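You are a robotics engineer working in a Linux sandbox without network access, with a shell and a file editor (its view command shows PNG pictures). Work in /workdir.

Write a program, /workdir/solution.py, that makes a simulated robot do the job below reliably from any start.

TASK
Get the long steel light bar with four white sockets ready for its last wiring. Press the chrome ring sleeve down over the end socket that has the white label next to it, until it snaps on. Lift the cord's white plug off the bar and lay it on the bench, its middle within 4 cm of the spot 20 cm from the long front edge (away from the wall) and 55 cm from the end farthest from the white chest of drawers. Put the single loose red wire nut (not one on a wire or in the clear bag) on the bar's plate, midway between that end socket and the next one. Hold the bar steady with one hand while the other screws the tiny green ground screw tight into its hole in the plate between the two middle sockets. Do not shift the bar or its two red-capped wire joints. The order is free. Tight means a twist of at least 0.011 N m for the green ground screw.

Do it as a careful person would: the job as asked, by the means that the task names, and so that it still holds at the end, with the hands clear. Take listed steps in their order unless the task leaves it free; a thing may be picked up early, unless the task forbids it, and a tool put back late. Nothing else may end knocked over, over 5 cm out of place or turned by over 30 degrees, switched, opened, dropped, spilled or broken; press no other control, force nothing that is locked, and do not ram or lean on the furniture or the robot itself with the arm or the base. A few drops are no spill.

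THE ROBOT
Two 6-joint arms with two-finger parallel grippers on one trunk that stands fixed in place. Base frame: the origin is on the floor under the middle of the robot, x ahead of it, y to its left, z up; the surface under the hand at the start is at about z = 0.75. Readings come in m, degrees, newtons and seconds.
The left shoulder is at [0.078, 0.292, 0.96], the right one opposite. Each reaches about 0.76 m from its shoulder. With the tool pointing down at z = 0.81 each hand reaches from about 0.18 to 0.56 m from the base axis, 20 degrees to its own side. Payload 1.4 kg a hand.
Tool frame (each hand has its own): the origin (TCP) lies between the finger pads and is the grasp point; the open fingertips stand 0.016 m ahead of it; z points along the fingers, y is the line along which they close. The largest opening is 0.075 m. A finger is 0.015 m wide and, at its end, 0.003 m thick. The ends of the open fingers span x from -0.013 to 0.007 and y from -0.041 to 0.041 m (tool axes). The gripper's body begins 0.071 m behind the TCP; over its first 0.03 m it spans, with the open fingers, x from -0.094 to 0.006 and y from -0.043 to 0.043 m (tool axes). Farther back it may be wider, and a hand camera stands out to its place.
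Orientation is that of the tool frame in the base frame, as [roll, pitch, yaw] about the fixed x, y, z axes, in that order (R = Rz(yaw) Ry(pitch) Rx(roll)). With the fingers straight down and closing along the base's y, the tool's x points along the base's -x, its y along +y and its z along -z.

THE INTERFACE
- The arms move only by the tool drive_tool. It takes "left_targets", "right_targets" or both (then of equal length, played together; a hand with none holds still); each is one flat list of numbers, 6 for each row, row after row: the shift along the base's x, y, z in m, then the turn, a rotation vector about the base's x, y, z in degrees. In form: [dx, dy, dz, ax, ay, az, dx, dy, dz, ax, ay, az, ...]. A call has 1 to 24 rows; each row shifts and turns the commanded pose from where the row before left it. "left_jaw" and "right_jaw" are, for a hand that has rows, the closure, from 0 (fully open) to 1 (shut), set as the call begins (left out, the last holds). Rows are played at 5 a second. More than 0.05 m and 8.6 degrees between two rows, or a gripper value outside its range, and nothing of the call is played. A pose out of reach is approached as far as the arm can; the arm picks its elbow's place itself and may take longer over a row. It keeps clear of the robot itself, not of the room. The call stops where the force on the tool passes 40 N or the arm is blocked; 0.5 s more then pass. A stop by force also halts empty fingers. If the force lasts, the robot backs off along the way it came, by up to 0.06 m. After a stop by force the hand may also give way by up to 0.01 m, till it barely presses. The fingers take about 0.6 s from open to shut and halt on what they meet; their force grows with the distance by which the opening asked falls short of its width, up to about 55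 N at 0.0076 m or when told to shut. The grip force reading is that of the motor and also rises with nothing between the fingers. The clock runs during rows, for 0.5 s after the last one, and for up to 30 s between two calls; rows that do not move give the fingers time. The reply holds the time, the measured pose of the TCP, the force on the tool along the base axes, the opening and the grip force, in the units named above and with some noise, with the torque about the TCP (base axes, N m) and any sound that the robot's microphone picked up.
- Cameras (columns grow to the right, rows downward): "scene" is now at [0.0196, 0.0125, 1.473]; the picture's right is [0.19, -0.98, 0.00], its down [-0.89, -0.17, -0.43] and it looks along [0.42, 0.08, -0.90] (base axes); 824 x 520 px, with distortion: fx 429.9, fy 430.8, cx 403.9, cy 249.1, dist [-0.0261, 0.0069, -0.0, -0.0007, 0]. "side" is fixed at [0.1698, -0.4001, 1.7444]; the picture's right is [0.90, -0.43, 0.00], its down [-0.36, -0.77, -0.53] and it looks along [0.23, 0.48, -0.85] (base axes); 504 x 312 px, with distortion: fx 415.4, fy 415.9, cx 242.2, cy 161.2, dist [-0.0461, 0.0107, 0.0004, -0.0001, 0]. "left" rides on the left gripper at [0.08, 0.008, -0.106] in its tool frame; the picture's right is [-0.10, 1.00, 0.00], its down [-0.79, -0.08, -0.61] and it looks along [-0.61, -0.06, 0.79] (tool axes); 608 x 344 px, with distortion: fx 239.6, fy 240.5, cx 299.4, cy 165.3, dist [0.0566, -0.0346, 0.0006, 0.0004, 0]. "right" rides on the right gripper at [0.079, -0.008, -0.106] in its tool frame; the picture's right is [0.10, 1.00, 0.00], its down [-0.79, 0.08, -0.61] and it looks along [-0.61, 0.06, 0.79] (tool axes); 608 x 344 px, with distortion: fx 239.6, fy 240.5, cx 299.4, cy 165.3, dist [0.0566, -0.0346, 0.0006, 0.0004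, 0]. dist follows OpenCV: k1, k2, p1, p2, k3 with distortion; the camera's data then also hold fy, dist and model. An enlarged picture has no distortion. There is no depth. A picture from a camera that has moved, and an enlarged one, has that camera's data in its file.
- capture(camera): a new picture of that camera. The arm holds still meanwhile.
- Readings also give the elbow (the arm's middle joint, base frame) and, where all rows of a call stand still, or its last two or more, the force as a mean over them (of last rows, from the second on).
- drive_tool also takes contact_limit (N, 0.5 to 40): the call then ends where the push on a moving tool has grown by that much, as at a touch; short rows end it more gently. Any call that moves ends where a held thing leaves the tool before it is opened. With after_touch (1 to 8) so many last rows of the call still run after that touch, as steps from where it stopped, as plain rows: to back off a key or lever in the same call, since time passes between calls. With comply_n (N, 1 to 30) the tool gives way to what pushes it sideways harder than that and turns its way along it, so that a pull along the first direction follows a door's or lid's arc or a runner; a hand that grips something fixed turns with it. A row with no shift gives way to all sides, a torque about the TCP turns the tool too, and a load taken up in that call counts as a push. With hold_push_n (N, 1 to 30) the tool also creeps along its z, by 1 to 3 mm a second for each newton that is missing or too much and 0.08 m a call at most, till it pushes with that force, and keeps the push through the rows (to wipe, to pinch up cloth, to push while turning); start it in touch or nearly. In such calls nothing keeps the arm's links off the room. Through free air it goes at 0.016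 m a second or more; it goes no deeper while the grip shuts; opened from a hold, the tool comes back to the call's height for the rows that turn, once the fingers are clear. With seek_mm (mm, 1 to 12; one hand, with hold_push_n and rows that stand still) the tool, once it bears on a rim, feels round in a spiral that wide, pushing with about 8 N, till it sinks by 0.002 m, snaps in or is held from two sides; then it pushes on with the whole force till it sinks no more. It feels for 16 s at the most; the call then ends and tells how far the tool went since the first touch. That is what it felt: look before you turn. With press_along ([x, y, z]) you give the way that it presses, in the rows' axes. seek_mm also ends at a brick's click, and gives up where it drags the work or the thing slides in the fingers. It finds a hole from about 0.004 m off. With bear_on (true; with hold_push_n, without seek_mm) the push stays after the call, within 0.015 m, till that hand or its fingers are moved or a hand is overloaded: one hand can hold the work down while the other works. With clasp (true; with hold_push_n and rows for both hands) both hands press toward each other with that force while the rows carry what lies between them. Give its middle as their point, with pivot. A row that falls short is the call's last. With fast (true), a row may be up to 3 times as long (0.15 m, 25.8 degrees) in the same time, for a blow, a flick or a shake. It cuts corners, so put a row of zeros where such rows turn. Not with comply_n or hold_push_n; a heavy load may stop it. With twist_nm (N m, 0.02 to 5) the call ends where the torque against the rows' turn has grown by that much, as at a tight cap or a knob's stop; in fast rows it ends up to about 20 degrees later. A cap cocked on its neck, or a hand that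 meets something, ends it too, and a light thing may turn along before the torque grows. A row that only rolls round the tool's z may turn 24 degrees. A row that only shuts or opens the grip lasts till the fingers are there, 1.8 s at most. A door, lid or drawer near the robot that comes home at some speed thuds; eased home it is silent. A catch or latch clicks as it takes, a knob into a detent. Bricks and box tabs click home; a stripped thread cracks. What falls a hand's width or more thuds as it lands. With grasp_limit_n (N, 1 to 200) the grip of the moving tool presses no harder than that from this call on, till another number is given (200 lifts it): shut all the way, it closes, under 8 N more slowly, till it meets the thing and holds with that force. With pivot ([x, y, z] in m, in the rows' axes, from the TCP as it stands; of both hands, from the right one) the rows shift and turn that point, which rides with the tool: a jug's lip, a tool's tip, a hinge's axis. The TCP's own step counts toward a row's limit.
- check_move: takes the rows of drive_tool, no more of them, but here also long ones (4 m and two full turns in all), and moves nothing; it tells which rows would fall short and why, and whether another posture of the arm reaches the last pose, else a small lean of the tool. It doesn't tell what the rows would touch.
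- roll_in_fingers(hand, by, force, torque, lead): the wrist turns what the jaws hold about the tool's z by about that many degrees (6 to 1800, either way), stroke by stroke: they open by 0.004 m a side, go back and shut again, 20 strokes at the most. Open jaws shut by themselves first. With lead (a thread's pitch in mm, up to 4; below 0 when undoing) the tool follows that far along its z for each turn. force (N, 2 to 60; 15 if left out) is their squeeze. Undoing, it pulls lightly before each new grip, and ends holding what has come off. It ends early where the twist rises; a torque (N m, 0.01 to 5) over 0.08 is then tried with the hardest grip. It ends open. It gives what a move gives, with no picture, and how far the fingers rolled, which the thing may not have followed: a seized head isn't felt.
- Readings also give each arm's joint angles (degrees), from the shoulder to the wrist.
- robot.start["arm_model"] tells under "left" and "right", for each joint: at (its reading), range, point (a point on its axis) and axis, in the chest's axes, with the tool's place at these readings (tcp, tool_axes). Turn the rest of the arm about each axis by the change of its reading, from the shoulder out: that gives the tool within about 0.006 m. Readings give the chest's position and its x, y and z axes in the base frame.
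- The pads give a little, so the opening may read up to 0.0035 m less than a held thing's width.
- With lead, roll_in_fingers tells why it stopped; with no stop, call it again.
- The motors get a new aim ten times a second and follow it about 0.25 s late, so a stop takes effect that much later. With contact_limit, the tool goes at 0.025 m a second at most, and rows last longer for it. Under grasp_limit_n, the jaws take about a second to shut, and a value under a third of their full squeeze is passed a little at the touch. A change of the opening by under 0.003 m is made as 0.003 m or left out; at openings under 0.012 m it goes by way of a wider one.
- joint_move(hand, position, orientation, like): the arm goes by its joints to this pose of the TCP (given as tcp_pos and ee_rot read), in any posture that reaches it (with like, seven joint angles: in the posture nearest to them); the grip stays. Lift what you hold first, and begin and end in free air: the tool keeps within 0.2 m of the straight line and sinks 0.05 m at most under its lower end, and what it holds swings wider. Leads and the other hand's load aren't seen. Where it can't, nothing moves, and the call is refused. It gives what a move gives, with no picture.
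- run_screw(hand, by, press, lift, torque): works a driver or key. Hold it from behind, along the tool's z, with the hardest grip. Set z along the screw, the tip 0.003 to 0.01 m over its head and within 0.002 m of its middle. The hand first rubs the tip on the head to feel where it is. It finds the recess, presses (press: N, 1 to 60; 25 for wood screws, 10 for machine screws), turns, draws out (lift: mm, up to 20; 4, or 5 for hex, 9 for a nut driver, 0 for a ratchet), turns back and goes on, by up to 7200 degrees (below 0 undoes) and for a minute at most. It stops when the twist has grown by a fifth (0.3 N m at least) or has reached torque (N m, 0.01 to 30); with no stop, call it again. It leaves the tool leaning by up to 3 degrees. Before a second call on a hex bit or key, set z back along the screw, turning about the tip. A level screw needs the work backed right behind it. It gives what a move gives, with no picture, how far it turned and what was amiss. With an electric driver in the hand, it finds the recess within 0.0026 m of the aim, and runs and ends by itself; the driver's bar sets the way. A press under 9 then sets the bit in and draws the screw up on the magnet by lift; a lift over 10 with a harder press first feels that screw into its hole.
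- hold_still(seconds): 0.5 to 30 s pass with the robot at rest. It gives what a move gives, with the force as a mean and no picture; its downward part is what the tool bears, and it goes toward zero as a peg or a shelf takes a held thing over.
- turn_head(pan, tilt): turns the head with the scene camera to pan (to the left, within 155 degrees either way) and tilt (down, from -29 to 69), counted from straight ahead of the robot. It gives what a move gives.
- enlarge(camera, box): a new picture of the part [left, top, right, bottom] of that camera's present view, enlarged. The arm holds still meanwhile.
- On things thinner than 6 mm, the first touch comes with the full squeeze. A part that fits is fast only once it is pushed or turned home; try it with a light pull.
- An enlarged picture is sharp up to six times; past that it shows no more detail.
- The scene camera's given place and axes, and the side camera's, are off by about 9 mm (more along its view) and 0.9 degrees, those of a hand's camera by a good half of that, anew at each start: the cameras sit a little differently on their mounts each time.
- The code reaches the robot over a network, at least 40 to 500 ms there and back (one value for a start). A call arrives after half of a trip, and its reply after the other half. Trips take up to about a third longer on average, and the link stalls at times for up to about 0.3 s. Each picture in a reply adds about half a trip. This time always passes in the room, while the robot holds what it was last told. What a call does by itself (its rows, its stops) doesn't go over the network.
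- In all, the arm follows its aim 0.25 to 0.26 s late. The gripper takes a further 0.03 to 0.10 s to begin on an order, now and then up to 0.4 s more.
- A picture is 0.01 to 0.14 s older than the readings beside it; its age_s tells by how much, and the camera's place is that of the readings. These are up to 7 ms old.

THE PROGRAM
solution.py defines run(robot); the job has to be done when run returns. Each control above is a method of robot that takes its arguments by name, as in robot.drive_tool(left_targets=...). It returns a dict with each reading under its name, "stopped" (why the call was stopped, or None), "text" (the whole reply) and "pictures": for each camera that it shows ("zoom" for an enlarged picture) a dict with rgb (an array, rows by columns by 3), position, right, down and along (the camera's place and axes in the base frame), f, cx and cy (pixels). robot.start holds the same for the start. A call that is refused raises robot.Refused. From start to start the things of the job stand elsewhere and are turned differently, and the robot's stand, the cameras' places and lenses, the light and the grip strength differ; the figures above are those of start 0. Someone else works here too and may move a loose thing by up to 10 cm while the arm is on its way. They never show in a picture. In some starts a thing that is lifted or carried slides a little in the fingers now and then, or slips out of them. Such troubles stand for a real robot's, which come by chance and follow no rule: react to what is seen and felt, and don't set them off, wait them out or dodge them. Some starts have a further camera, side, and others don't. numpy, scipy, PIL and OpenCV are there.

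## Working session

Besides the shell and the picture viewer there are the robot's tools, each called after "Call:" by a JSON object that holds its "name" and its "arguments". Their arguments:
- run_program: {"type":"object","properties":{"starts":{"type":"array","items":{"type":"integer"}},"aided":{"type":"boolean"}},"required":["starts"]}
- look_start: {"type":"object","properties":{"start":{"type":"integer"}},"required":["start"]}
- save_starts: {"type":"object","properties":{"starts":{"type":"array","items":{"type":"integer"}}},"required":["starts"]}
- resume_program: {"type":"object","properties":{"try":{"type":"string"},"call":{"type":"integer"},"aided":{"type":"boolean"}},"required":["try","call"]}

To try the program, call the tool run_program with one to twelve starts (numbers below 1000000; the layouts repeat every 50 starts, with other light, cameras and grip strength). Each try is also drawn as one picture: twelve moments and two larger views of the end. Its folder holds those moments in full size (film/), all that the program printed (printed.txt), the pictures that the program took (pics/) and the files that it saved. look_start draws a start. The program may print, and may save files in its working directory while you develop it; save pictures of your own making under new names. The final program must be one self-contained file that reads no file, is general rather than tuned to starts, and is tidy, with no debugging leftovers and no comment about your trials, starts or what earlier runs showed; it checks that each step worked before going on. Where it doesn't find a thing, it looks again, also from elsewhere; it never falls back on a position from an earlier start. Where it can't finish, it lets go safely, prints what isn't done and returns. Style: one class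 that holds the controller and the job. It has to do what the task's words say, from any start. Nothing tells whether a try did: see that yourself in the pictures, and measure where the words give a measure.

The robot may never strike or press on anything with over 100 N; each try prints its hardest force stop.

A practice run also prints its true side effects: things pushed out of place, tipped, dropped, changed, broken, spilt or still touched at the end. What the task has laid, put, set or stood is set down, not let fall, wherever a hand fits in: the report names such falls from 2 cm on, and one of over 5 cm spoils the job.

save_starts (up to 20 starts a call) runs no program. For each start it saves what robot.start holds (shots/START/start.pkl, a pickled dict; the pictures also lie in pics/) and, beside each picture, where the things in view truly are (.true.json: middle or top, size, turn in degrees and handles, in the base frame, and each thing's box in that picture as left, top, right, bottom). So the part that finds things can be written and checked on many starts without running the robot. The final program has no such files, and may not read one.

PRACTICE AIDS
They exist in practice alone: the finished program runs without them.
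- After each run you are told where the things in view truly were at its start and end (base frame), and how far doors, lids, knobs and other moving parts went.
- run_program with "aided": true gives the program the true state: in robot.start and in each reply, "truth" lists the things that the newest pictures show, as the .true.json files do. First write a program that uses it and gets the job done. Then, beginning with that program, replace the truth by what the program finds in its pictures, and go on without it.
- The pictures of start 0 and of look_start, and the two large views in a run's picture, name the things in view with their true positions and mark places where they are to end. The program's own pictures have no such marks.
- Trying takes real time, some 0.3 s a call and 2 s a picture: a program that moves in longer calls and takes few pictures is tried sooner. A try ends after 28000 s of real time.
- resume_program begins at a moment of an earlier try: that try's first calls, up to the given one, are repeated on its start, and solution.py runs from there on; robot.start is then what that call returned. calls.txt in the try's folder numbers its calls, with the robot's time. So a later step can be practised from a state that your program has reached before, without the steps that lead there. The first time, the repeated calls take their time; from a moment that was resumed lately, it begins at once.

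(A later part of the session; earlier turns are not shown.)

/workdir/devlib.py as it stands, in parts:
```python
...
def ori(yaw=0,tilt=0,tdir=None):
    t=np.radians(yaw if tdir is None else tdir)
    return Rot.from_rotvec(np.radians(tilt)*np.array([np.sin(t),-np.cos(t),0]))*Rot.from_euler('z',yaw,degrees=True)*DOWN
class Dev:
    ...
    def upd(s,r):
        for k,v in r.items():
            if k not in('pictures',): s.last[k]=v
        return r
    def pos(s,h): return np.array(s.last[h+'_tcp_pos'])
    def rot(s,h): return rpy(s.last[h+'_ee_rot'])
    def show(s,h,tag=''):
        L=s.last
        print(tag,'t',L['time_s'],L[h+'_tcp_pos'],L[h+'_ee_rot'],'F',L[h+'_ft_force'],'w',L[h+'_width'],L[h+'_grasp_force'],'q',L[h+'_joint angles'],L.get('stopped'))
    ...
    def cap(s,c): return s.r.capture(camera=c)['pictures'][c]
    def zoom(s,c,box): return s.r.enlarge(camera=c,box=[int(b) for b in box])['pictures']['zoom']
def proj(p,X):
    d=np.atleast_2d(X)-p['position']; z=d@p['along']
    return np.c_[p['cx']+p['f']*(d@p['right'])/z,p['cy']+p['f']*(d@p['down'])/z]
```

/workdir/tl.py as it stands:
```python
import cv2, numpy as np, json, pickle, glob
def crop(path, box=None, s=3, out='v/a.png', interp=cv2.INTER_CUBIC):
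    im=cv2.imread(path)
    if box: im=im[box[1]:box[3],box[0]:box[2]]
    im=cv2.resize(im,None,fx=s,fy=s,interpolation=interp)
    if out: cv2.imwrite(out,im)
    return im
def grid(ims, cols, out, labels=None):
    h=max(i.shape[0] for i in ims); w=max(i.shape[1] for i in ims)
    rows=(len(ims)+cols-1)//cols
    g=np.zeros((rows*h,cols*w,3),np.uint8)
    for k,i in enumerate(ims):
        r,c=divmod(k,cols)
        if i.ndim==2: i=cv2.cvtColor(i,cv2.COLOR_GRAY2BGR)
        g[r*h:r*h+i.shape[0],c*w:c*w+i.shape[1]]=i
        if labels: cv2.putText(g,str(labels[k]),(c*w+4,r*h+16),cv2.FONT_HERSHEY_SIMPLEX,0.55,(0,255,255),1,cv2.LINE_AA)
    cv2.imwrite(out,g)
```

View /workdir/v/b.png

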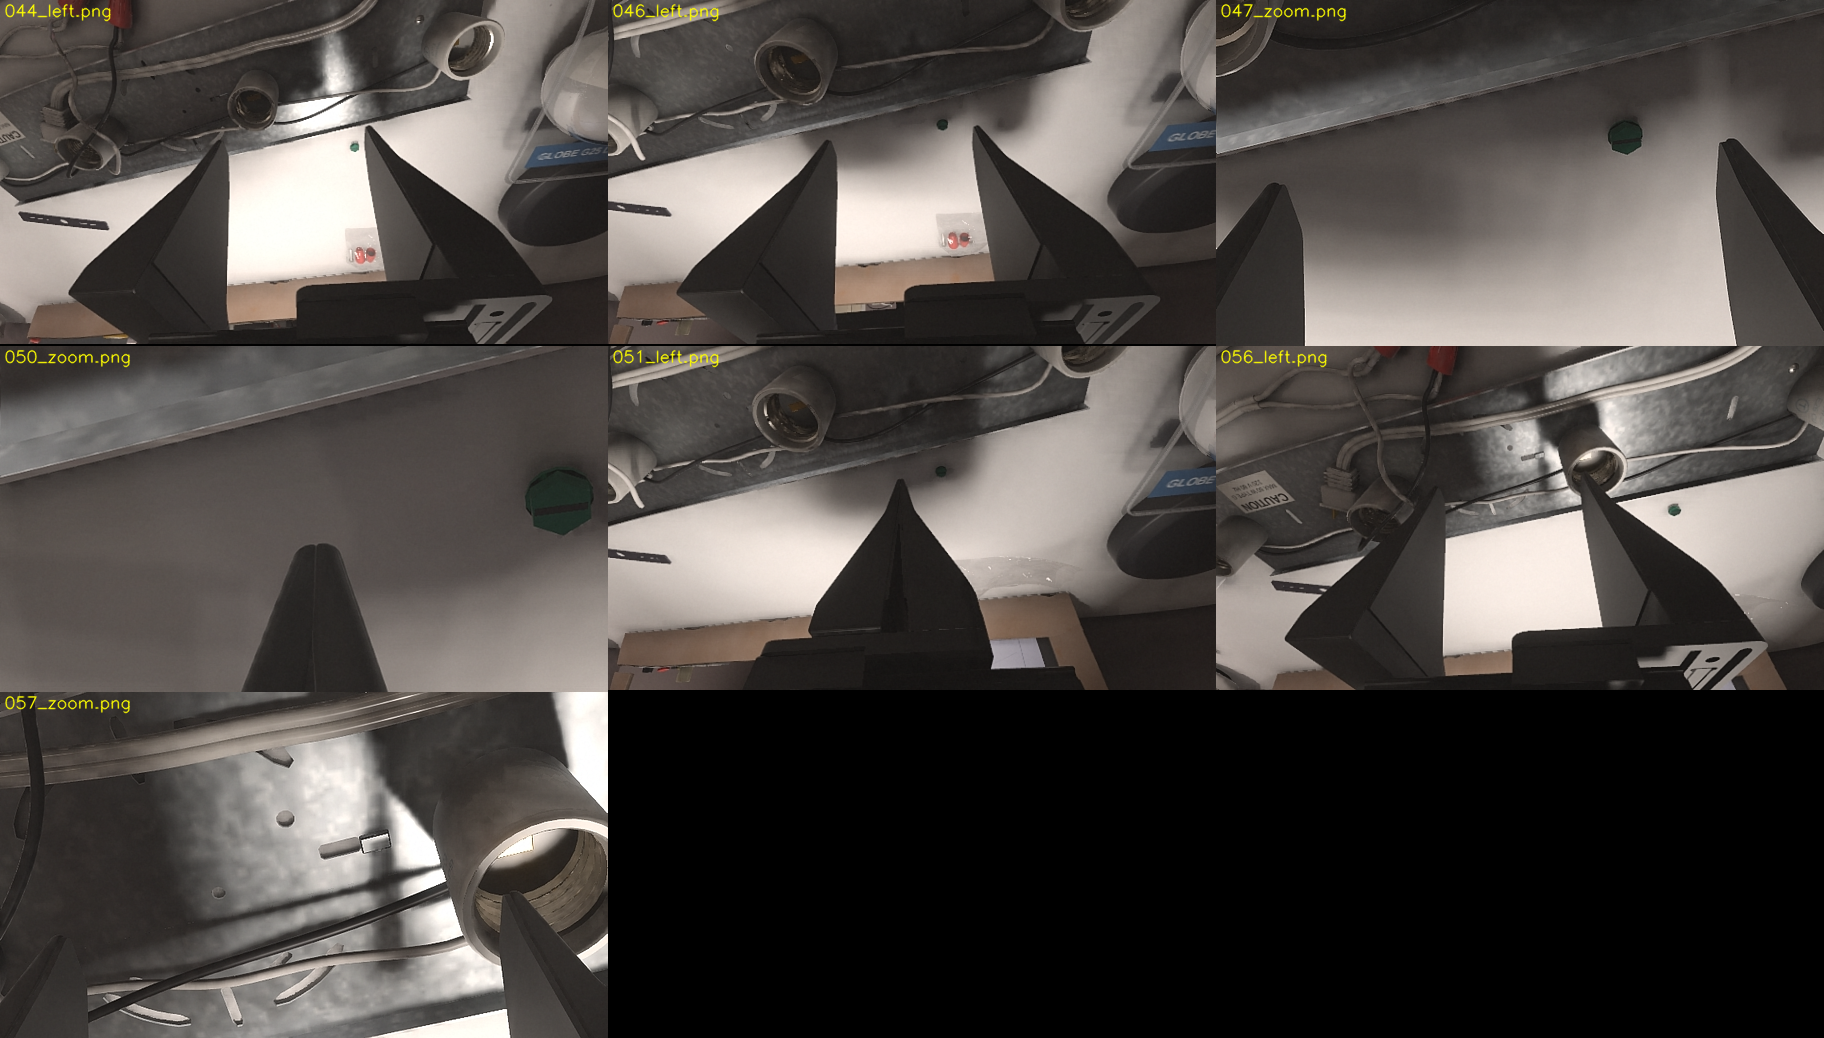

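```bash
cd /workdir; cat >> devlib.py <<'EOF'

class Kin:
    """Arm model in the base frame, 6 real joints."""
    IDX=[0,1,3,4,5,6]
    def __init__(s,start,h):
        m=start['arm_model'][h]; c=np.array(start['chest position']); A=np.array(start['chest axes']).T
        s.q0=np.array(m['at'])[s.IDX]; s.rng=np.array(m['range'])[s.IDX]
        s.pt=np.array(m['point'])[s.IDX]@A.T+c; ax=np.array(m['axis'])[s.IDX]@A.T
        s.ax=ax/np.linalg.norm(ax,axis=1)[:,None]
        s.p0=A@np.array(m['tcp'])+c; s.R0=Rot.from_matrix(A@np.array(m['tool_axes']).T).as_matrix()
    def fk(s,q,jac=False):
        R=np.eye(3); t=np.zeros(3); P=[];W=[]
        for i in range(6):
            P.append(R@s.pt[i]+t); W.append(R@s.ax[i])
            Ri=Rot.from_rotvec(np.radians(q[i]-s.q0[i])*s.ax[i]).as_matrix()
            t=t+R@(s.pt[i]-Ri@s.pt[i]); R=R@Ri
        p=R@s.p0+t; Rt=R@s.R0
        if jac:
            W=np.array(W); return p,Rt,np.vstack([np.cross(W,p-np.array(P)).T,W.T])*np.pi/180
        return p,Rt
    def ik(s,p,R,q,it=60):
        q=np.array(q,float); R=R.as_matrix() if isinstance(R,Rot) else R
        for _ in range(it):
            pp,RR,J=s.fk(q,True)
            e=np.r_[p-pp,0.3*Rot.from_matrix(R@RR.T).as_rotvec()]; J=J.copy(); J[3:]*=0.3
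            if np.linalg.norm(e)<1e-6: break
            dq=np.linalg.solve(J.T@J+1e-10*np.eye(6),J.T@e); dq*=min(1,10/np.abs(dq).max())
            q=np.clip(q+dq,s.rng[:,0],s.rng[:,1])
        return q,np.linalg.norm(e)
class Arm:
    def __init__(s,d,h):
        s.d=d; s.h=h; s.k=Kin(d.r.start if 'arm_model' in d.r.start else pickle.load(open('/workdir/shots/0/start.pkl','rb')),h); s.cp=d.pos(h); s.cR=d.rot(h); s.qc=s.k.ik(s.cp,s.cR,s.qread())[0]
    def qread(s): return np.array(s.d.last[s.h+'_joint angles'])[Kin.IDX]
    def q(s): return s.k.ik(s.d.pos(s.h),s.d.rot(s.h),s.qread())[0]
    def path(s,poses,**kw):
        rows=[]
        for p,R in poses:
            R=R if isinstance(R,Rot) else Rot.from_matrix(R)
            rows.append(np.r_[p-s.cp,(R*s.cR.inv()).as_rotvec(degrees=True)]); s.cp,s.cR=np.array(p),R
        for i in range(0,len(rows),24): r=s.d.rows(s.h,rows[i:i+24],**kw)
        s.qc=s.k.ik(s.cp,s.cR,s.qread())[0]
        return r
    def go(s,p,R=None,step=0.03,n=None,tail=0,**kw):
        R=s.cR if R is None else R; p=np.array(p,float); rv=(R*s.cR.inv()).as_rotvec()
        n=n or int(max(1,np.ceil(np.linalg.norm(p-s.cp)/step),np.ceil(np.degrees(np.linalg.norm(rv))/7)))
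        return s.path([(s.cp+(p-s.cp)*i/n,Rot.from_rotvec(rv*i/n)*s.cR) for i in range(1,n+1)]+[(p,R)]*tail,**kw)
    def goq(s,qs,**kw): return s.path([s.k.fk(q) for q in np.atleast_2d(qs)],**kw)
EOF
cat > solution.py <<'EOF'
import os,sys
sys.path.insert(0,'/workdir')
from devlib import *
def run(robot):
    d=Dev(robot); h='left'; a=Arm(d,h); log=[]
    def rec(tag): log.append((tag,a.qc.copy(),a.q(),a.qread(),a.cp.copy(),d.pos(h),d.last[h+'_ft_force'],d.last['time_s']))
    a.go([0.47,0.12,0.86],ori(0)); rec('go')
    q0=a.qc.copy()
    for j in range(6):
        q=q0.copy()
        for sg,n in ((1,12),(-1,24),(1,12)):
            for i in range(n):
                q[j]+=sg*0.2; a.goq(q); rec(f'j{j}')
    pickle.dump(log,open('log.pkl','wb'))
    a.go([0.50,0.2,0.83],ori(0,20)); d.show(h)
    r=robot.capture(camera='left'); print([(t['name'],t.get('centre')) for t in r['truth']])
    import cv2
    def green(p):
        im=p['rgb'].astype(int); m=(im[...,1]-im[...,0]>12); ys,xs=np.nonzero(m&(im[...,1]-im[...,2]>2)); return np.median(xs),np.median(ys)
    u,v=green(r['pictures']['left']); print(u,v)
    r=robot.enlarge(camera='left',box=[int(u-50),int(v-28),int(u+51),int(v+29)]); print([(t['name'],t.get('centre')) for t in r['truth']])
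    a.go([0.53,0.21,0.82],ori(0,35)); a.go([0.565,0.21,0.79],ori(0,35)); d.show(h)
    r=robot.capture(camera='left'); 
    u,v=green(r['pictures']['left']); print(u,v)
    r=robot.enlarge(camera='left',box=[int(u-50),int(v-28),int(u+51),int(v+29)]); print([t for t in r['truth'] if 'screw' in t['name']])
EOF
```

```text
(no output)
```

Call:
{"name": "run_program", "arguments": {"starts": [0], "aided": true}}

```text
start 0: the program ran to its end; ended at 298 s after 296 calls; force stops 0; side effects: none; picture: runs/006_start0/film.png
truly, at the start (base frame, m): fourth lampholder middle [0.529, -0.147, 0.767], turned to 0.0 degrees (shut -2.0, open 2.0); extension cord plug middle [0.506, -0.038, 0.76], turned -121.0 degrees; bench top top [0.46, -0.11, 0.75], turned -90.0 degrees; spare wire nut middle [0.312, -0.083, 0.762], turned -38.0 degrees; light bar last gap top [0.514, -0.076, 0.752], turned -84.0 degrees; vanity light bar middle [0.507, 0.069, 0.76], turned -84.0 degrees; wire nut middle [0.428, 0.068, 0.757], turned -127.0 degrees; black wire splice middle [0.437, 0.062, 0.757], turned -127.0 degrees; wire nut middle [0.418, 0.044, 0.757], turned -152.0 degrees; white wire splice middle [0.423, 0.035, 0.757], turned -152.0 degrees; second lampholder middle [0.499, 0.142, 0.767], turned to 0.0 degrees (shut -2.0, open 2.0); white lead middle [0.494, 0.016, 0.78]; black lead middle [0.501, 0.012, 0.784]; live cord tail middle [0.447, 0.001, 0.753]; plug-in lampholder middle [0.49, -0.645, 0.803], turned -90.0 degrees; neutral cord tail middle [0.431, -0.015, 0.753]
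truly, at the end (base frame, m): fourth lampholder middle [0.529, -0.147, 0.767], turned to 0.0 degrees (shut -2.0, open 2.0); extension cord plug middle [0.506, -0.038, 0.76], turned -121.0 degrees; bench top top [0.46, -0.11, 0.75], turned -90.0 degrees; spare wire nut middle [0.312, -0.083, 0.762], turned -38.0 degrees; light bar last gap top [0.514, -0.076, 0.752], turned -84.0 degrees; vanity light bar middle [0.507, 0.069, 0.76], turned -84.0 degrees; green ground screw middle [0.57, 0.22, 0.753], turned -90.0 degrees; second lampholder middle [0.499, 0.142, 0.767], turned to 0.0 degrees (shut -2.0, open 2.0); first lampholder middle [0.485, 0.286, 0.767], turned to 0.0 degrees (shut -2.0, open 2.0); globe bulb middle [0.509, 0.391, 0.791], turned 88.0 degrees; black wire splice middle [0.437, 0.062, 0.757], turned -127.0 degrees; hardware bag middle [0.74, 0.281, 0.758]; wire nut middle [0.428, 0.068, 0.757], turned -127.0 degrees; spare wire nut middle [0.759, 0.224, 0.756], turned 106.0 degrees; white lead middle [0.494, 0.016, 0.78]; black lead middle [0.501, 0.012, 0.784]
truly, parts that move: fourth lampholder turns from -2 (shut) to 2 (open) degrees: 0 at the start, 0 to 0 on the way, 0 at the end; second lampholder turns from -2 (shut) to 2 (open) degrees: 0 at the start, 0 to 0 on the way, 0 at the end; third lampholder turns from -2 (shut) to 2 (open) degrees: 0 at the start, 0 to 0 on the way, 0 at the end; first lampholder turns from -2 (shut) to 2 (open) degrees: 0 at the start, 0 to 0 on the way, 0 at the end
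 t 293.3 [0.497, 0.1994, 0.8283] [-179.9, 19.3, -179.6] F [6.9, -1.8, -0.3] w 0.075 0.0 q [13.3, 37.3, 0.0, 89.9, 34.0, 94.3, 13.0] None
[('fourth lampholder', [0.529, -0.147, 0.767]), ('extension cord plug', [0.506, -0.038, 0.76]), ('bench top', None), ('spare wire nut', [0.312, -0.083, 0.762]), ('light bar last gap', None), ('vanity light bar', [0.507, 0.069, 0.76]), ('second lampholder', [0.499, 0.142, 0.767]), ('first lampholder', [0.485, 0.286, 0.767]), ('green ground screw', [0.57, 0.22, 0.753]), ('wire nut', [0.428, 0.068, 0.757]), ('black wire splice', [0.437, 0.062, 0.757]), ('wire nut', [0.418, 0.044, 0.757]), ('white lead', [0.494, 0.016, 0.78]), ('black lead', [0.501, 0.012, 0.784]), ('white wire splice', [0.423, 0.035, 0.757]), ('globe bulb', [0.509, 0.391, 0.791])]
325.0 130.0
[('fourth lampholder', [0.529, -0.147, 0.767]), ('extension cord plug', [0.506, -0.038, 0.76]), ('bench top', None), ('spare wire nut', [0.312, -0.083, 0.762]), ('light bar last gap', None), ('vanity light bar', [0.507, 0.069, 0.76]), ('second lampholder', [0.499, 0.142, 0.767]), ('first lampholder', [0.485, 0.286, 0.767]), ('green ground screw', [0.57, 0.22, 0.753]), ('wire nut', [0.428, 0.068, 0.757]), ('black wire splice', [0.437, 0.062, 0.757]), ('wire nut', [0.418, 0.044, 0.757]), ('white lead', [0.494, 0.016, 0.78]), ('black lead', [0.501, 0.012, 0.784]), ('white wire splice', [0.423, 0.035, 0.757]), ('globe bulb', [0.509, 0.391, 0.791])]
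 t 296.7 [0.5605, 0.2108, 0.7935] [179.9, 34.7, -179.8] F [-8.6, 1.0, 1.3] w 0.075 0.0 q [11.5, 42.5, 0.0, 94.5, 8.9, 96.7, 9.7] None
306.0 89.0
[{'name': 'green ground screw', 'centre': [0.57, 0.22, 0.753], 'size': [0.009, 0.008, 0.006], 'yaw': -90.0, 'tilt': 0, 'foot_top_z': [0.75, 0.756]}]
```

```bash
cd /workdir; cat >> tl.py <<'EOF'
def plot(series, out=None, W=600, H=330, title='', lines=True):
    im=np.full((H,W,3),255,np.uint8)
    X=np.concatenate([np.asarray(s[0],float) for s in series]); Y=np.concatenate([np.asarray(s[1],float) for s in series])
    x0,x1,y0,y1=X.min(),X.max()+1e-9,Y.min(),Y.max()+1e-9
    f=lambda x,y:(int(55+(x-x0)/(x1-x0)*(W-70)),int(H-25-(y-y0)/(y1-y0)*(H-50)))
    for t in np.linspace(0,1,5):
        y=y0+t*(y1-y0); x=x0+t*(x1-x0)
        cv2.line(im,f(x0,y),f(x1,y),(220,220,220)); cv2.putText(im,f'{y:.3g}',(2,f(x0,y)[1]),0,0.4,(0,0,0))
        cv2.line(im,f(x,y0),f(x,y1),(220,220,220)); cv2.putText(im,f'{x:.3g}',(f(x,y0)[0]-15,H-5),0,0.4,(0,0,0))
    cols=[(200,0,0),(0,0,220),(0,150,0),(0,140,255),(160,0,160),(100,100,100)]
    for k,(xs,ys) in enumerate(series):
        P=[f(x,y) for x,y in zip(xs,ys)]
        for i,p in enumerate(P):
            cv2.circle(im,p,2,cols[k%6],-1)
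            if i and lines: cv2.line(im,P[i-1],p,cols[k%6],1,cv2.LINE_AA)
    cv2.putText(im,title,(60,15),0,0.5,(0,0,0))
    if out: cv2.imwrite(out,im)
    return im
def sheet(run,out='v/b.png',cols=3,sel=None,s=1.0,kinds=None):
    fs=sorted(f for f in glob.glob(f'{run}/pics/*.png') if '/000_' not in f and (kinds is None or any(k in f.split('/')[-1] for k in kinds)))
    if sel is not None: fs=fs[sel] if isinstance(sel,slice) else [fs[i] for i in sel]
    ims=[cv2.imread(f) for f in fs]
    ims=[cv2.resize(i,(int(608*s),int(i.shape[0]*608*s/i.shape[1])),interpolation=cv2.INTER_AREA) for i in ims]
    grid(ims,cols,out,[f.split('/')[-1][:-4] for f in fs]); return fs
EOF
python3 -c "
from tl import *
log=pickle.load(open('runs/006_start0/log.pkl','rb'))
ims=[]
print(log[0])
for j in range(6):
    L=[l for l in log if l[0]==f'j{j}']
    c=np.array([l[1] for l in L])-log[0][1]; m=np.array([l[2] for l in L])-log[0][1]
    ims.append(plot([(range(len(L)),c[:,j]),(range(len(L)),m[:,j])]+[(range(len(L)),m[:,k]-m[0,k]) for k in range(6) if k!=j][:4],title=f'j{j}'))
grid(ims,3,'v/a.png')
sheet('runs/006_start0',cols=2)
"
```

```text
('go', array([21.59261231, 54.99339656, 51.33812669, 73.66940134, 89.99844583,
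       21.5990407 ]), array([21.80261034, 53.99546356, 52.10189136, 73.36505976, 89.99946103,
       21.90816082]), array([21.8, 54.1, 51.9, 73.5, 90. , 21.9]), array([0.47, 0.12, 0.86]), array([0.469 , 0.1184, 0.8644]), [-10.1, 2.9, -1.3], 1.7)
```

View /workdir/v/a.png

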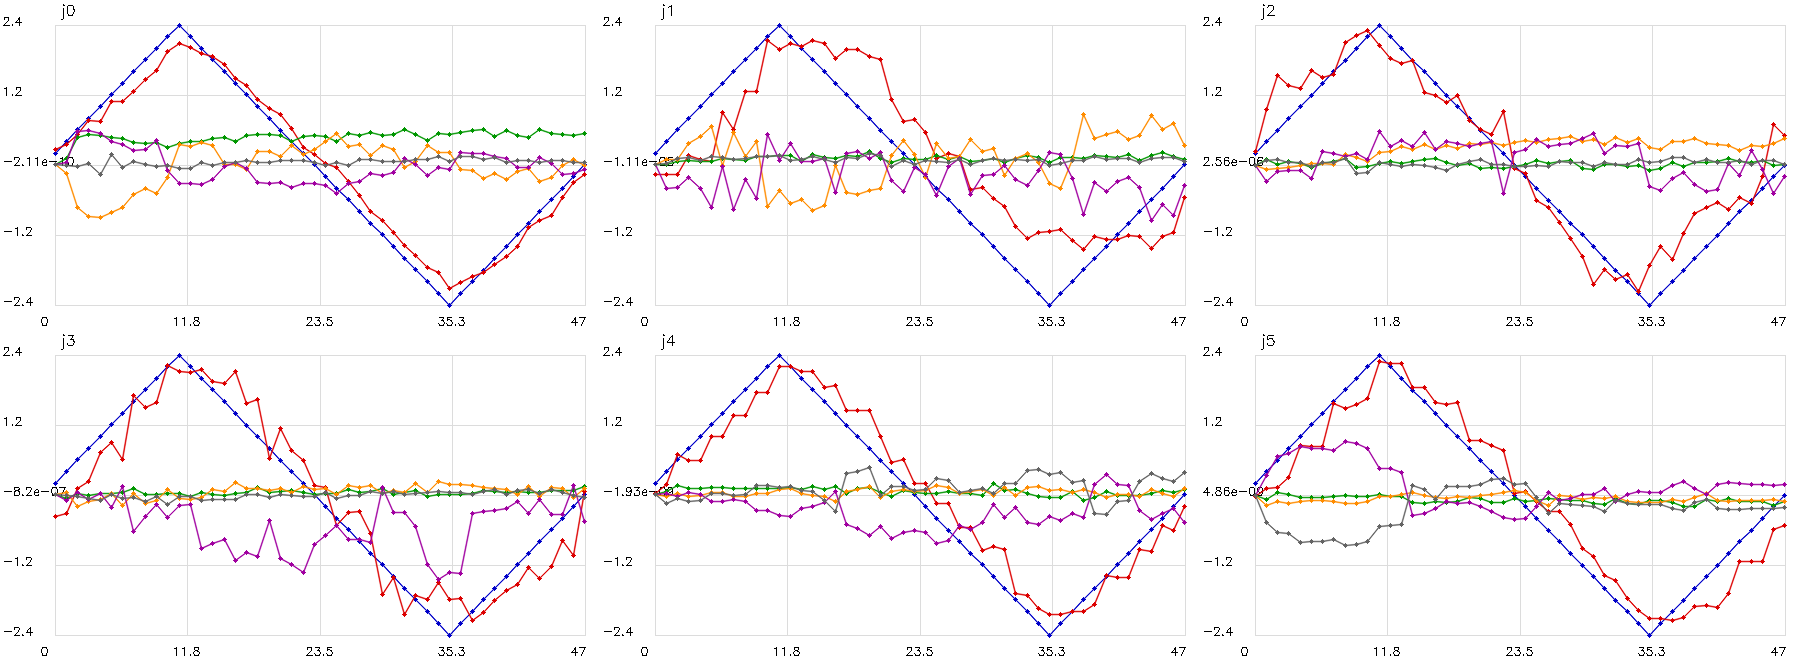

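View /workdir/v/b.png

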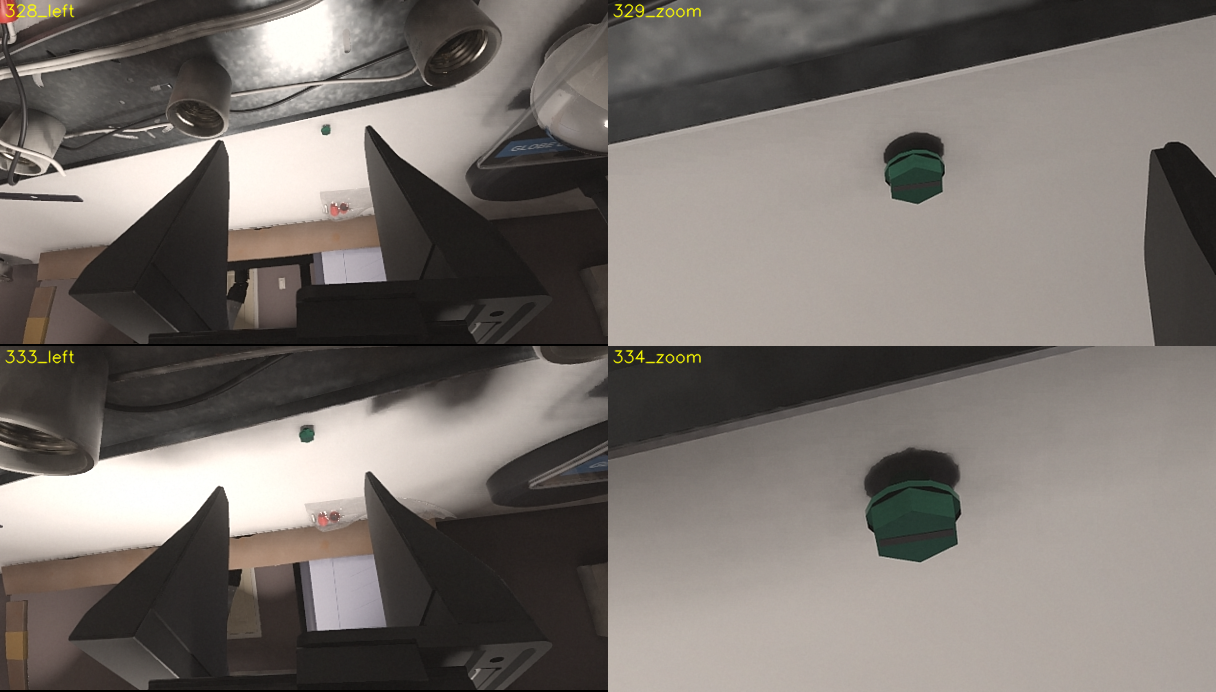

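```bash
cd /workdir; python3 -c "
from tl import *
log=pickle.load(open('runs/006_start0/log.pkl','rb'))
E=np.array([l[5]-l[4] for l in log])*1000
F=np.array([l[6] for l in log])
Q=np.array([l[2]-l[1] for l in log])
n=range(len(E))
grid([plot([(n,E[:,k]) for k in range(3)],W=1700,title='pos err mm xyz = blue red green'),plot([(n,F[:,k]) for k in range(3)],W=1700,title='F'),plot([(n,Q[:,k]) for k in (1,2,3)],W=1700,title='q err 1 2 3')],1,'v/a.png')
print(np.diff([l[7] for l in log]).round(1)[:60])
"
```

```text
[1.  1.  1.  0.9 1.  1.  1.  1.  0.9 1.  1.  1.1 1.  1.  1.  1.1 0.9 1.
 1.  1.  1.  1.  1.  0.9 1.  1.  1.  1.  1.  1.3 1.  1.  1.  0.9 1.1 1.1
 0.9 1.  1.  1.  1.  1.  1.  1.  1.  0.9 1.1 1.  1.  1.  0.9 1.1 1.  0.9
 1.  1.  1.  1.  1.1 1. ]
```

View /workdir/v/a.png

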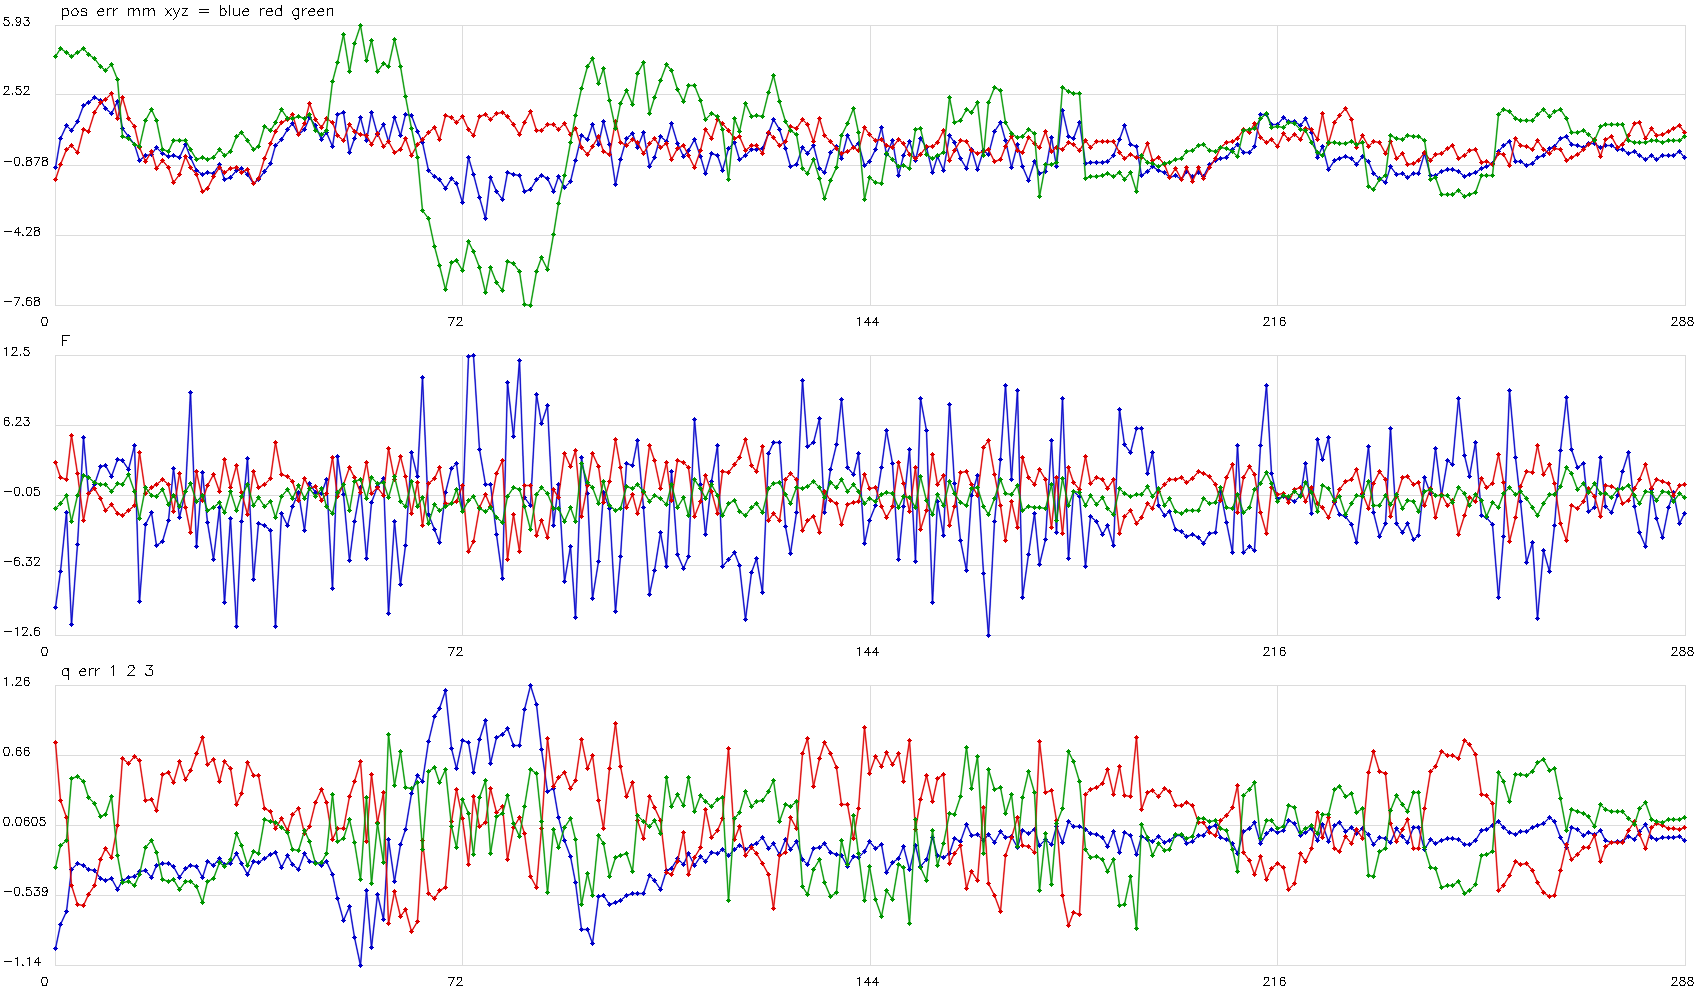

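```bash
cd /workdir
cat > solution.py <<'EOF'
import os,sys
sys.path.insert(0,'/workdir')
from devlib import *
def run(robot):
    d=Dev(robot); L=Arm(d,'left'); R=Arm(d,'right'); log=[]
    def rec(tag,p): log.append((tag,p,{k:v for k,v in d.last.items() if k not in('pictures','arm_model','text')}))
    L.go([0.27,0.42,1.0],ori(30)); R.go([0.27,-0.42,1.0],ori(-30))
    for pan,tilt in ((60,50),(-60,50),(0,25),(0,55)):
        d.upd(robot.turn_head(pan=pan,tilt=tilt)); p=d.cap('scene'); rec('scene',p)
    for s in np.linspace(-0.19,0.19,4):
        u,v=proj(p,np.array([0.507,0.069,0.76])+s*np.array([0.1045,-0.9945,0]))[0]
        rec('scenez',d.zoom('scene',[u-68,v-43,u+69,v+43]))
    for A,h,poses in ((L,'left',[((0.42,0.25,0.92),0,0),((0.48,0.22,0.86),0,0),((0.48,0.12,0.86),0,0),((0.49,0.10,0.85),-40,0),((0.47,0.10,0.85),-110,0),((0.49,0.10,0.85),60,0),((0.5,0.0,0.87),-35,20),((0.42,0.1,0.95),-20,10),((0.56,0.22,0.84),-10,15),((0.3,0.3,0.95),0,0),((0.27,0.42,1.0),30,0)]),
                      (R,'right',[((0.42,-0.25,0.92),0,0),((0.48,-0.18,0.86),0,0),((0.48,-0.08,0.86),20,0),((0.5,-0.12,0.85),70,0),((0.5,-0.12,0.85),-50,0),((0.5,0.0,0.87),35,20),((0.42,-0.1,0.95),20,10),((0.56,-0.24,0.84),5,15),((0.33,-0.1,0.88),20,0)])):
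        for X,yaw,tilt in poses:
            A.go(X,ori(yaw,tilt),tail=1); d.show(h); rec(h,d.cap(h))
            rec(h+'z',d.zoom(h,[148,10,452,182]))
    pickle.dump(log,open('log.pkl','wb'))
EOF
```

```text
(no output)
```

Call:
{"name": "run_program", "arguments": {"starts": [0]}}

```text
start 0: the program ran to its end; ended at 90 s after 75 calls; force stops 0; side effects: none; picture: runs/007_start0/film.png
truly, at the start (base frame, m): fourth lampholder middle [0.529, -0.147, 0.767], turned to 0.0 degrees (shut -2.0, open 2.0); extension cord plug middle [0.506, -0.038, 0.76], turned -121.0 degrees; bench top top [0.46, -0.11, 0.75], turned -90.0 degrees; spare wire nut middle [0.312, -0.083, 0.762], turned -38.0 degrees; light bar last gap top [0.514, -0.076, 0.752], turned -84.0 degrees; vanity light bar middle [0.507, 0.069, 0.76], turned -84.0 degrees; wire nut middle [0.428, 0.068, 0.757], turned -127.0 degrees; black wire splice middle [0.437, 0.062, 0.757], turned -127.0 degrees; wire nut middle [0.418, 0.044, 0.757], turned -152.0 degrees; white wire splice middle [0.423, 0.035, 0.757], turned -152.0 degrees; second lampholder middle [0.499, 0.142, 0.767], turned to 0.0 degrees (shut -2.0, open 2.0); white lead middle [0.494, 0.016, 0.78]; black lead middle [0.501, 0.012, 0.784]; live cord tail middle [0.447, 0.001, 0.753]; plug-in lampholder middle [0.49, -0.645, 0.803], turned -90.0 degrees; neutral cord tail middle [0.431, -0.015, 0.753]
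truly, at the end (base frame, m): fourth lampholder middle [0.529, -0.147, 0.767], turned to 0.0 degrees (shut -2.0, open 2.0); extension cord plug middle [0.506, -0.038, 0.76], turned -121.0 degrees; bench top top [0.46, -0.11, 0.75], turned -90.0 degrees; spare wire nut middle [0.312, -0.083, 0.762], turned -38.0 degrees; light bar last gap top [0.514, -0.076, 0.752], turned -84.0 degrees; vanity light bar middle [0.507, 0.069, 0.76], turned -84.0 degrees; split cord end middle [0.438, -0.062, 0.752], turned -90.0 degrees; extension cord middle [0.442, -0.062, 0.754]; neutral cord tail middle [0.431, -0.015, 0.753]; live cord tail middle [0.447, 0.001, 0.753]; white wire splice middle [0.423, 0.035, 0.757], turned -152.0 degrees; wire nut middle [0.418, 0.044, 0.757], turned -152.0 degrees; white lead middle [0.494, 0.016, 0.78]; black lead middle [0.501, 0.012, 0.784]; wire nut middle [0.428, 0.068, 0.757], turned -127.0 degrees; third lampholder middle [0.514, -0.003, 0.767], turned to 0.0 degrees (shut -2.0, open 2.0)
truly, parts that move: fourth lampholder turns from -2 (shut) to 2 (open) degrees: 0 at the start, 0 to 0 on the way, 0 at the end; second lampholder turns from -2 (shut) to 2 (open) degrees: 0 at the start, 0 to 0 on the way, 0 at the end; reset button slides from 0 (shut) to 3 (open) mm: -0 at the start, -0 to -0 on the way, -0 at the end; test button slides from 0 (shut) to 3 (open) mm: -0 at the start, -0 to -0 on the way, -0 at the end; power block switch turns from -12 (shut) to 12 (open) degrees: -12 at the start, -12 to -12 on the way, -12 at the end; first lampholder turns from -2 (shut) to 2 (open) degrees: 0 at the start, 0 to 0 on the way, 0 at the end; third lampholder turns from -2 (shut) to 2 (open) degrees: 0 at the start, 0 to 0 on the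 way, 0 at the end
7.4, 1.4, -0.9] w 0.075 0.0 q [9.6, 48.8, 0.0, 62.0, 69.2, 89.8, 9.2] None
 t 24.1 [0.4787, 0.1214, 0.8636] [-179.5, 0.3, 179.5] F [-7.6, 3.5, -1.1] w 0.075 0.1 q [21.0, 57.3, 0.0, 46.2, 76.1, 89.6, 20.5] None
 t 27.1 [0.4914, 0.1014, 0.8505] [-179.9, 0.0, 140.5] F [1.2, -1.0, 0.4] w 0.075 0.2 q [25.9, 70.7, 0.0, 23.2, 86.1, 89.9, -13.5] None
 t 31.1 [0.4713, 0.1032, 0.8445] [-179.3, 0.0, 70.4] F [4.5, -2.8, -0.9] w 0.075 0.1 q [31.0, 48.6, 0.0, 66.5, 65.6, 89.9, -78.6] None
 t 38.7 [0.489, 0.1006, 0.843] [179.3, -0.1, -120.5] F [3.8, -2.3, -0.1] w 0.075 0.0 q [19.7, 53.6, 0.0, 57.8, 69.4, 90.1, 79.2] None
 t 43.3 [0.5008, 0.0033, 0.87] [179.8, 19.9, 145.5] F [-4.5, 3.3, -0.8] w 0.075 0.1 q [34.0, 56.0, 0.0, 47.0, 57.1, 90.1, -0.5] None
 t 46.3 [0.4229, 0.0997, 0.9437] [-180.0, 10.3, 159.3] F [5.1, -3.2, 1.0] w 0.075 0.0 q [28.6, 32.8, 0.0, 69.7, 67.4, 91.4, 7.9] None
 t 49.8 [0.5607, 0.2212, 0.8425] [179.8, 15.1, 170.3] F [-11.3, 1.8, -1.7] w 0.075 0.0 q [9.0, 54.8, 0.0, 54.9, 55.2, 90.0, -0.7] None
 t 53.6 [0.3048, 0.3002, 0.9487] [179.9, 0.3, -179.8] F [3.1, -1.0, 0.7] w 0.075 0.0 q [0.0, 3.8, 0.0, 107.7, 68.2, 90.1, 0.2] None
 t 56.4 [0.271, 0.4226, 0.9984] [179.7, 0.3, -149.8] F [-2.6, -1.5, -2.1] w 0.075 0.1 q [-30.0, 3.3, 0.0, 97.0, 79.4, 90.3, 0.2] None
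 t 60.0 [0.4214, -0.2509, 0.9199] [179.7, 0.1, 179.6] F [-8.0, -2.0, -2.2] w 0.075 0.0 q [6.8, 31.2, 0.0, 78.3, 70.3, 89.7, 7.1] None
 t 62.6 [0.4821, -0.1819, 0.8626] [179.6, 0.5, 180.0] F [-8.4, -1.9, -0.8] w 0.075 0.1 q [14.1, 51.6, 0.0, 56.8, 71.0, 89.7, 14.1] None
 t 65.2 [0.4806, -0.0798, 0.8636] [179.8, 0.8, -160.3] F [-6.5, -3.8, 0.4] w 0.075 0.0 q [26.9, 70.6, 0.0, 20.1, 88.4, 89.9, 7.3] None
 t 68.7 [0.4979, -0.1171, 0.8442] [179.4, -0.7, -110.2] F [6.8, 4.0, -0.1] w 0.075 0.0 q [26.3, 64.0, 0.0, 37.9, 79.0, 90.0, -43.5] None
 t 74.0 [0.4987, -0.1192, 0.8433] [-179.2, -0.4, 130.5] F [6.7, 2.9, -0.5] w 0.075 0.1 q [17.5, 57.3, 0.0, 50.9, 72.7, 90.0, 67.0] None
 t 78.5 [0.4998, -0.0023, 0.8681] [-179.8, 19.4, -145.5] F [2.0, 1.9, 0.6] w 0.075 0.0 q [34.2, 56.7, 0.0, 46.0, 57.9, 90.1, -0.4] None
 t 81.5 [0.4222, -0.0978, 0.9439] [179.7, 9.6, -159.5] F [4.9, 2.9, 0.1] w 0.075 0.0 q [28.7, 33.5, 0.0, 68.4, 68.5, 91.1, 8.1] None
 t 84.9 [0.559, -0.2389, 0.8442] [179.8, 15.1, -175.2] F [-5.6, -0.9, -0.5] w 0.075 0.1 q [6.9, 53.5, 0.0, 56.9, 54.5, 90.4, 2.0] None
 t 88.6 [0.3355, -0.0998, 0.8752] [-179.8, 0.0, -159.8] F [0.8, 0.1, -0.5] w 0.075 0.0 q [34.3, 27.9, 0.0, 93.8, 58.3, 90.1, 14.1] None
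```

```bash
cd /workdir; python3 -c "
from tl import *
log=pickle.load(open('runs/007_start0/log.pkl','rb'))
grid([l[1]['rgb'][...,::-1] for l in log[:4]],2,'v/a.png')
L=[(i,l) for i,l in enumerate(log) if l[0] in('left','right')]
grid([cv2.resize(l[1]['rgb'][...,::-1],None,fx=.75,fy=.75,interpolation=cv2.INTER_AREA) for i,l in L],4,'v/b.png',[i for i,l in L])
"
```

```text
(no output)
```

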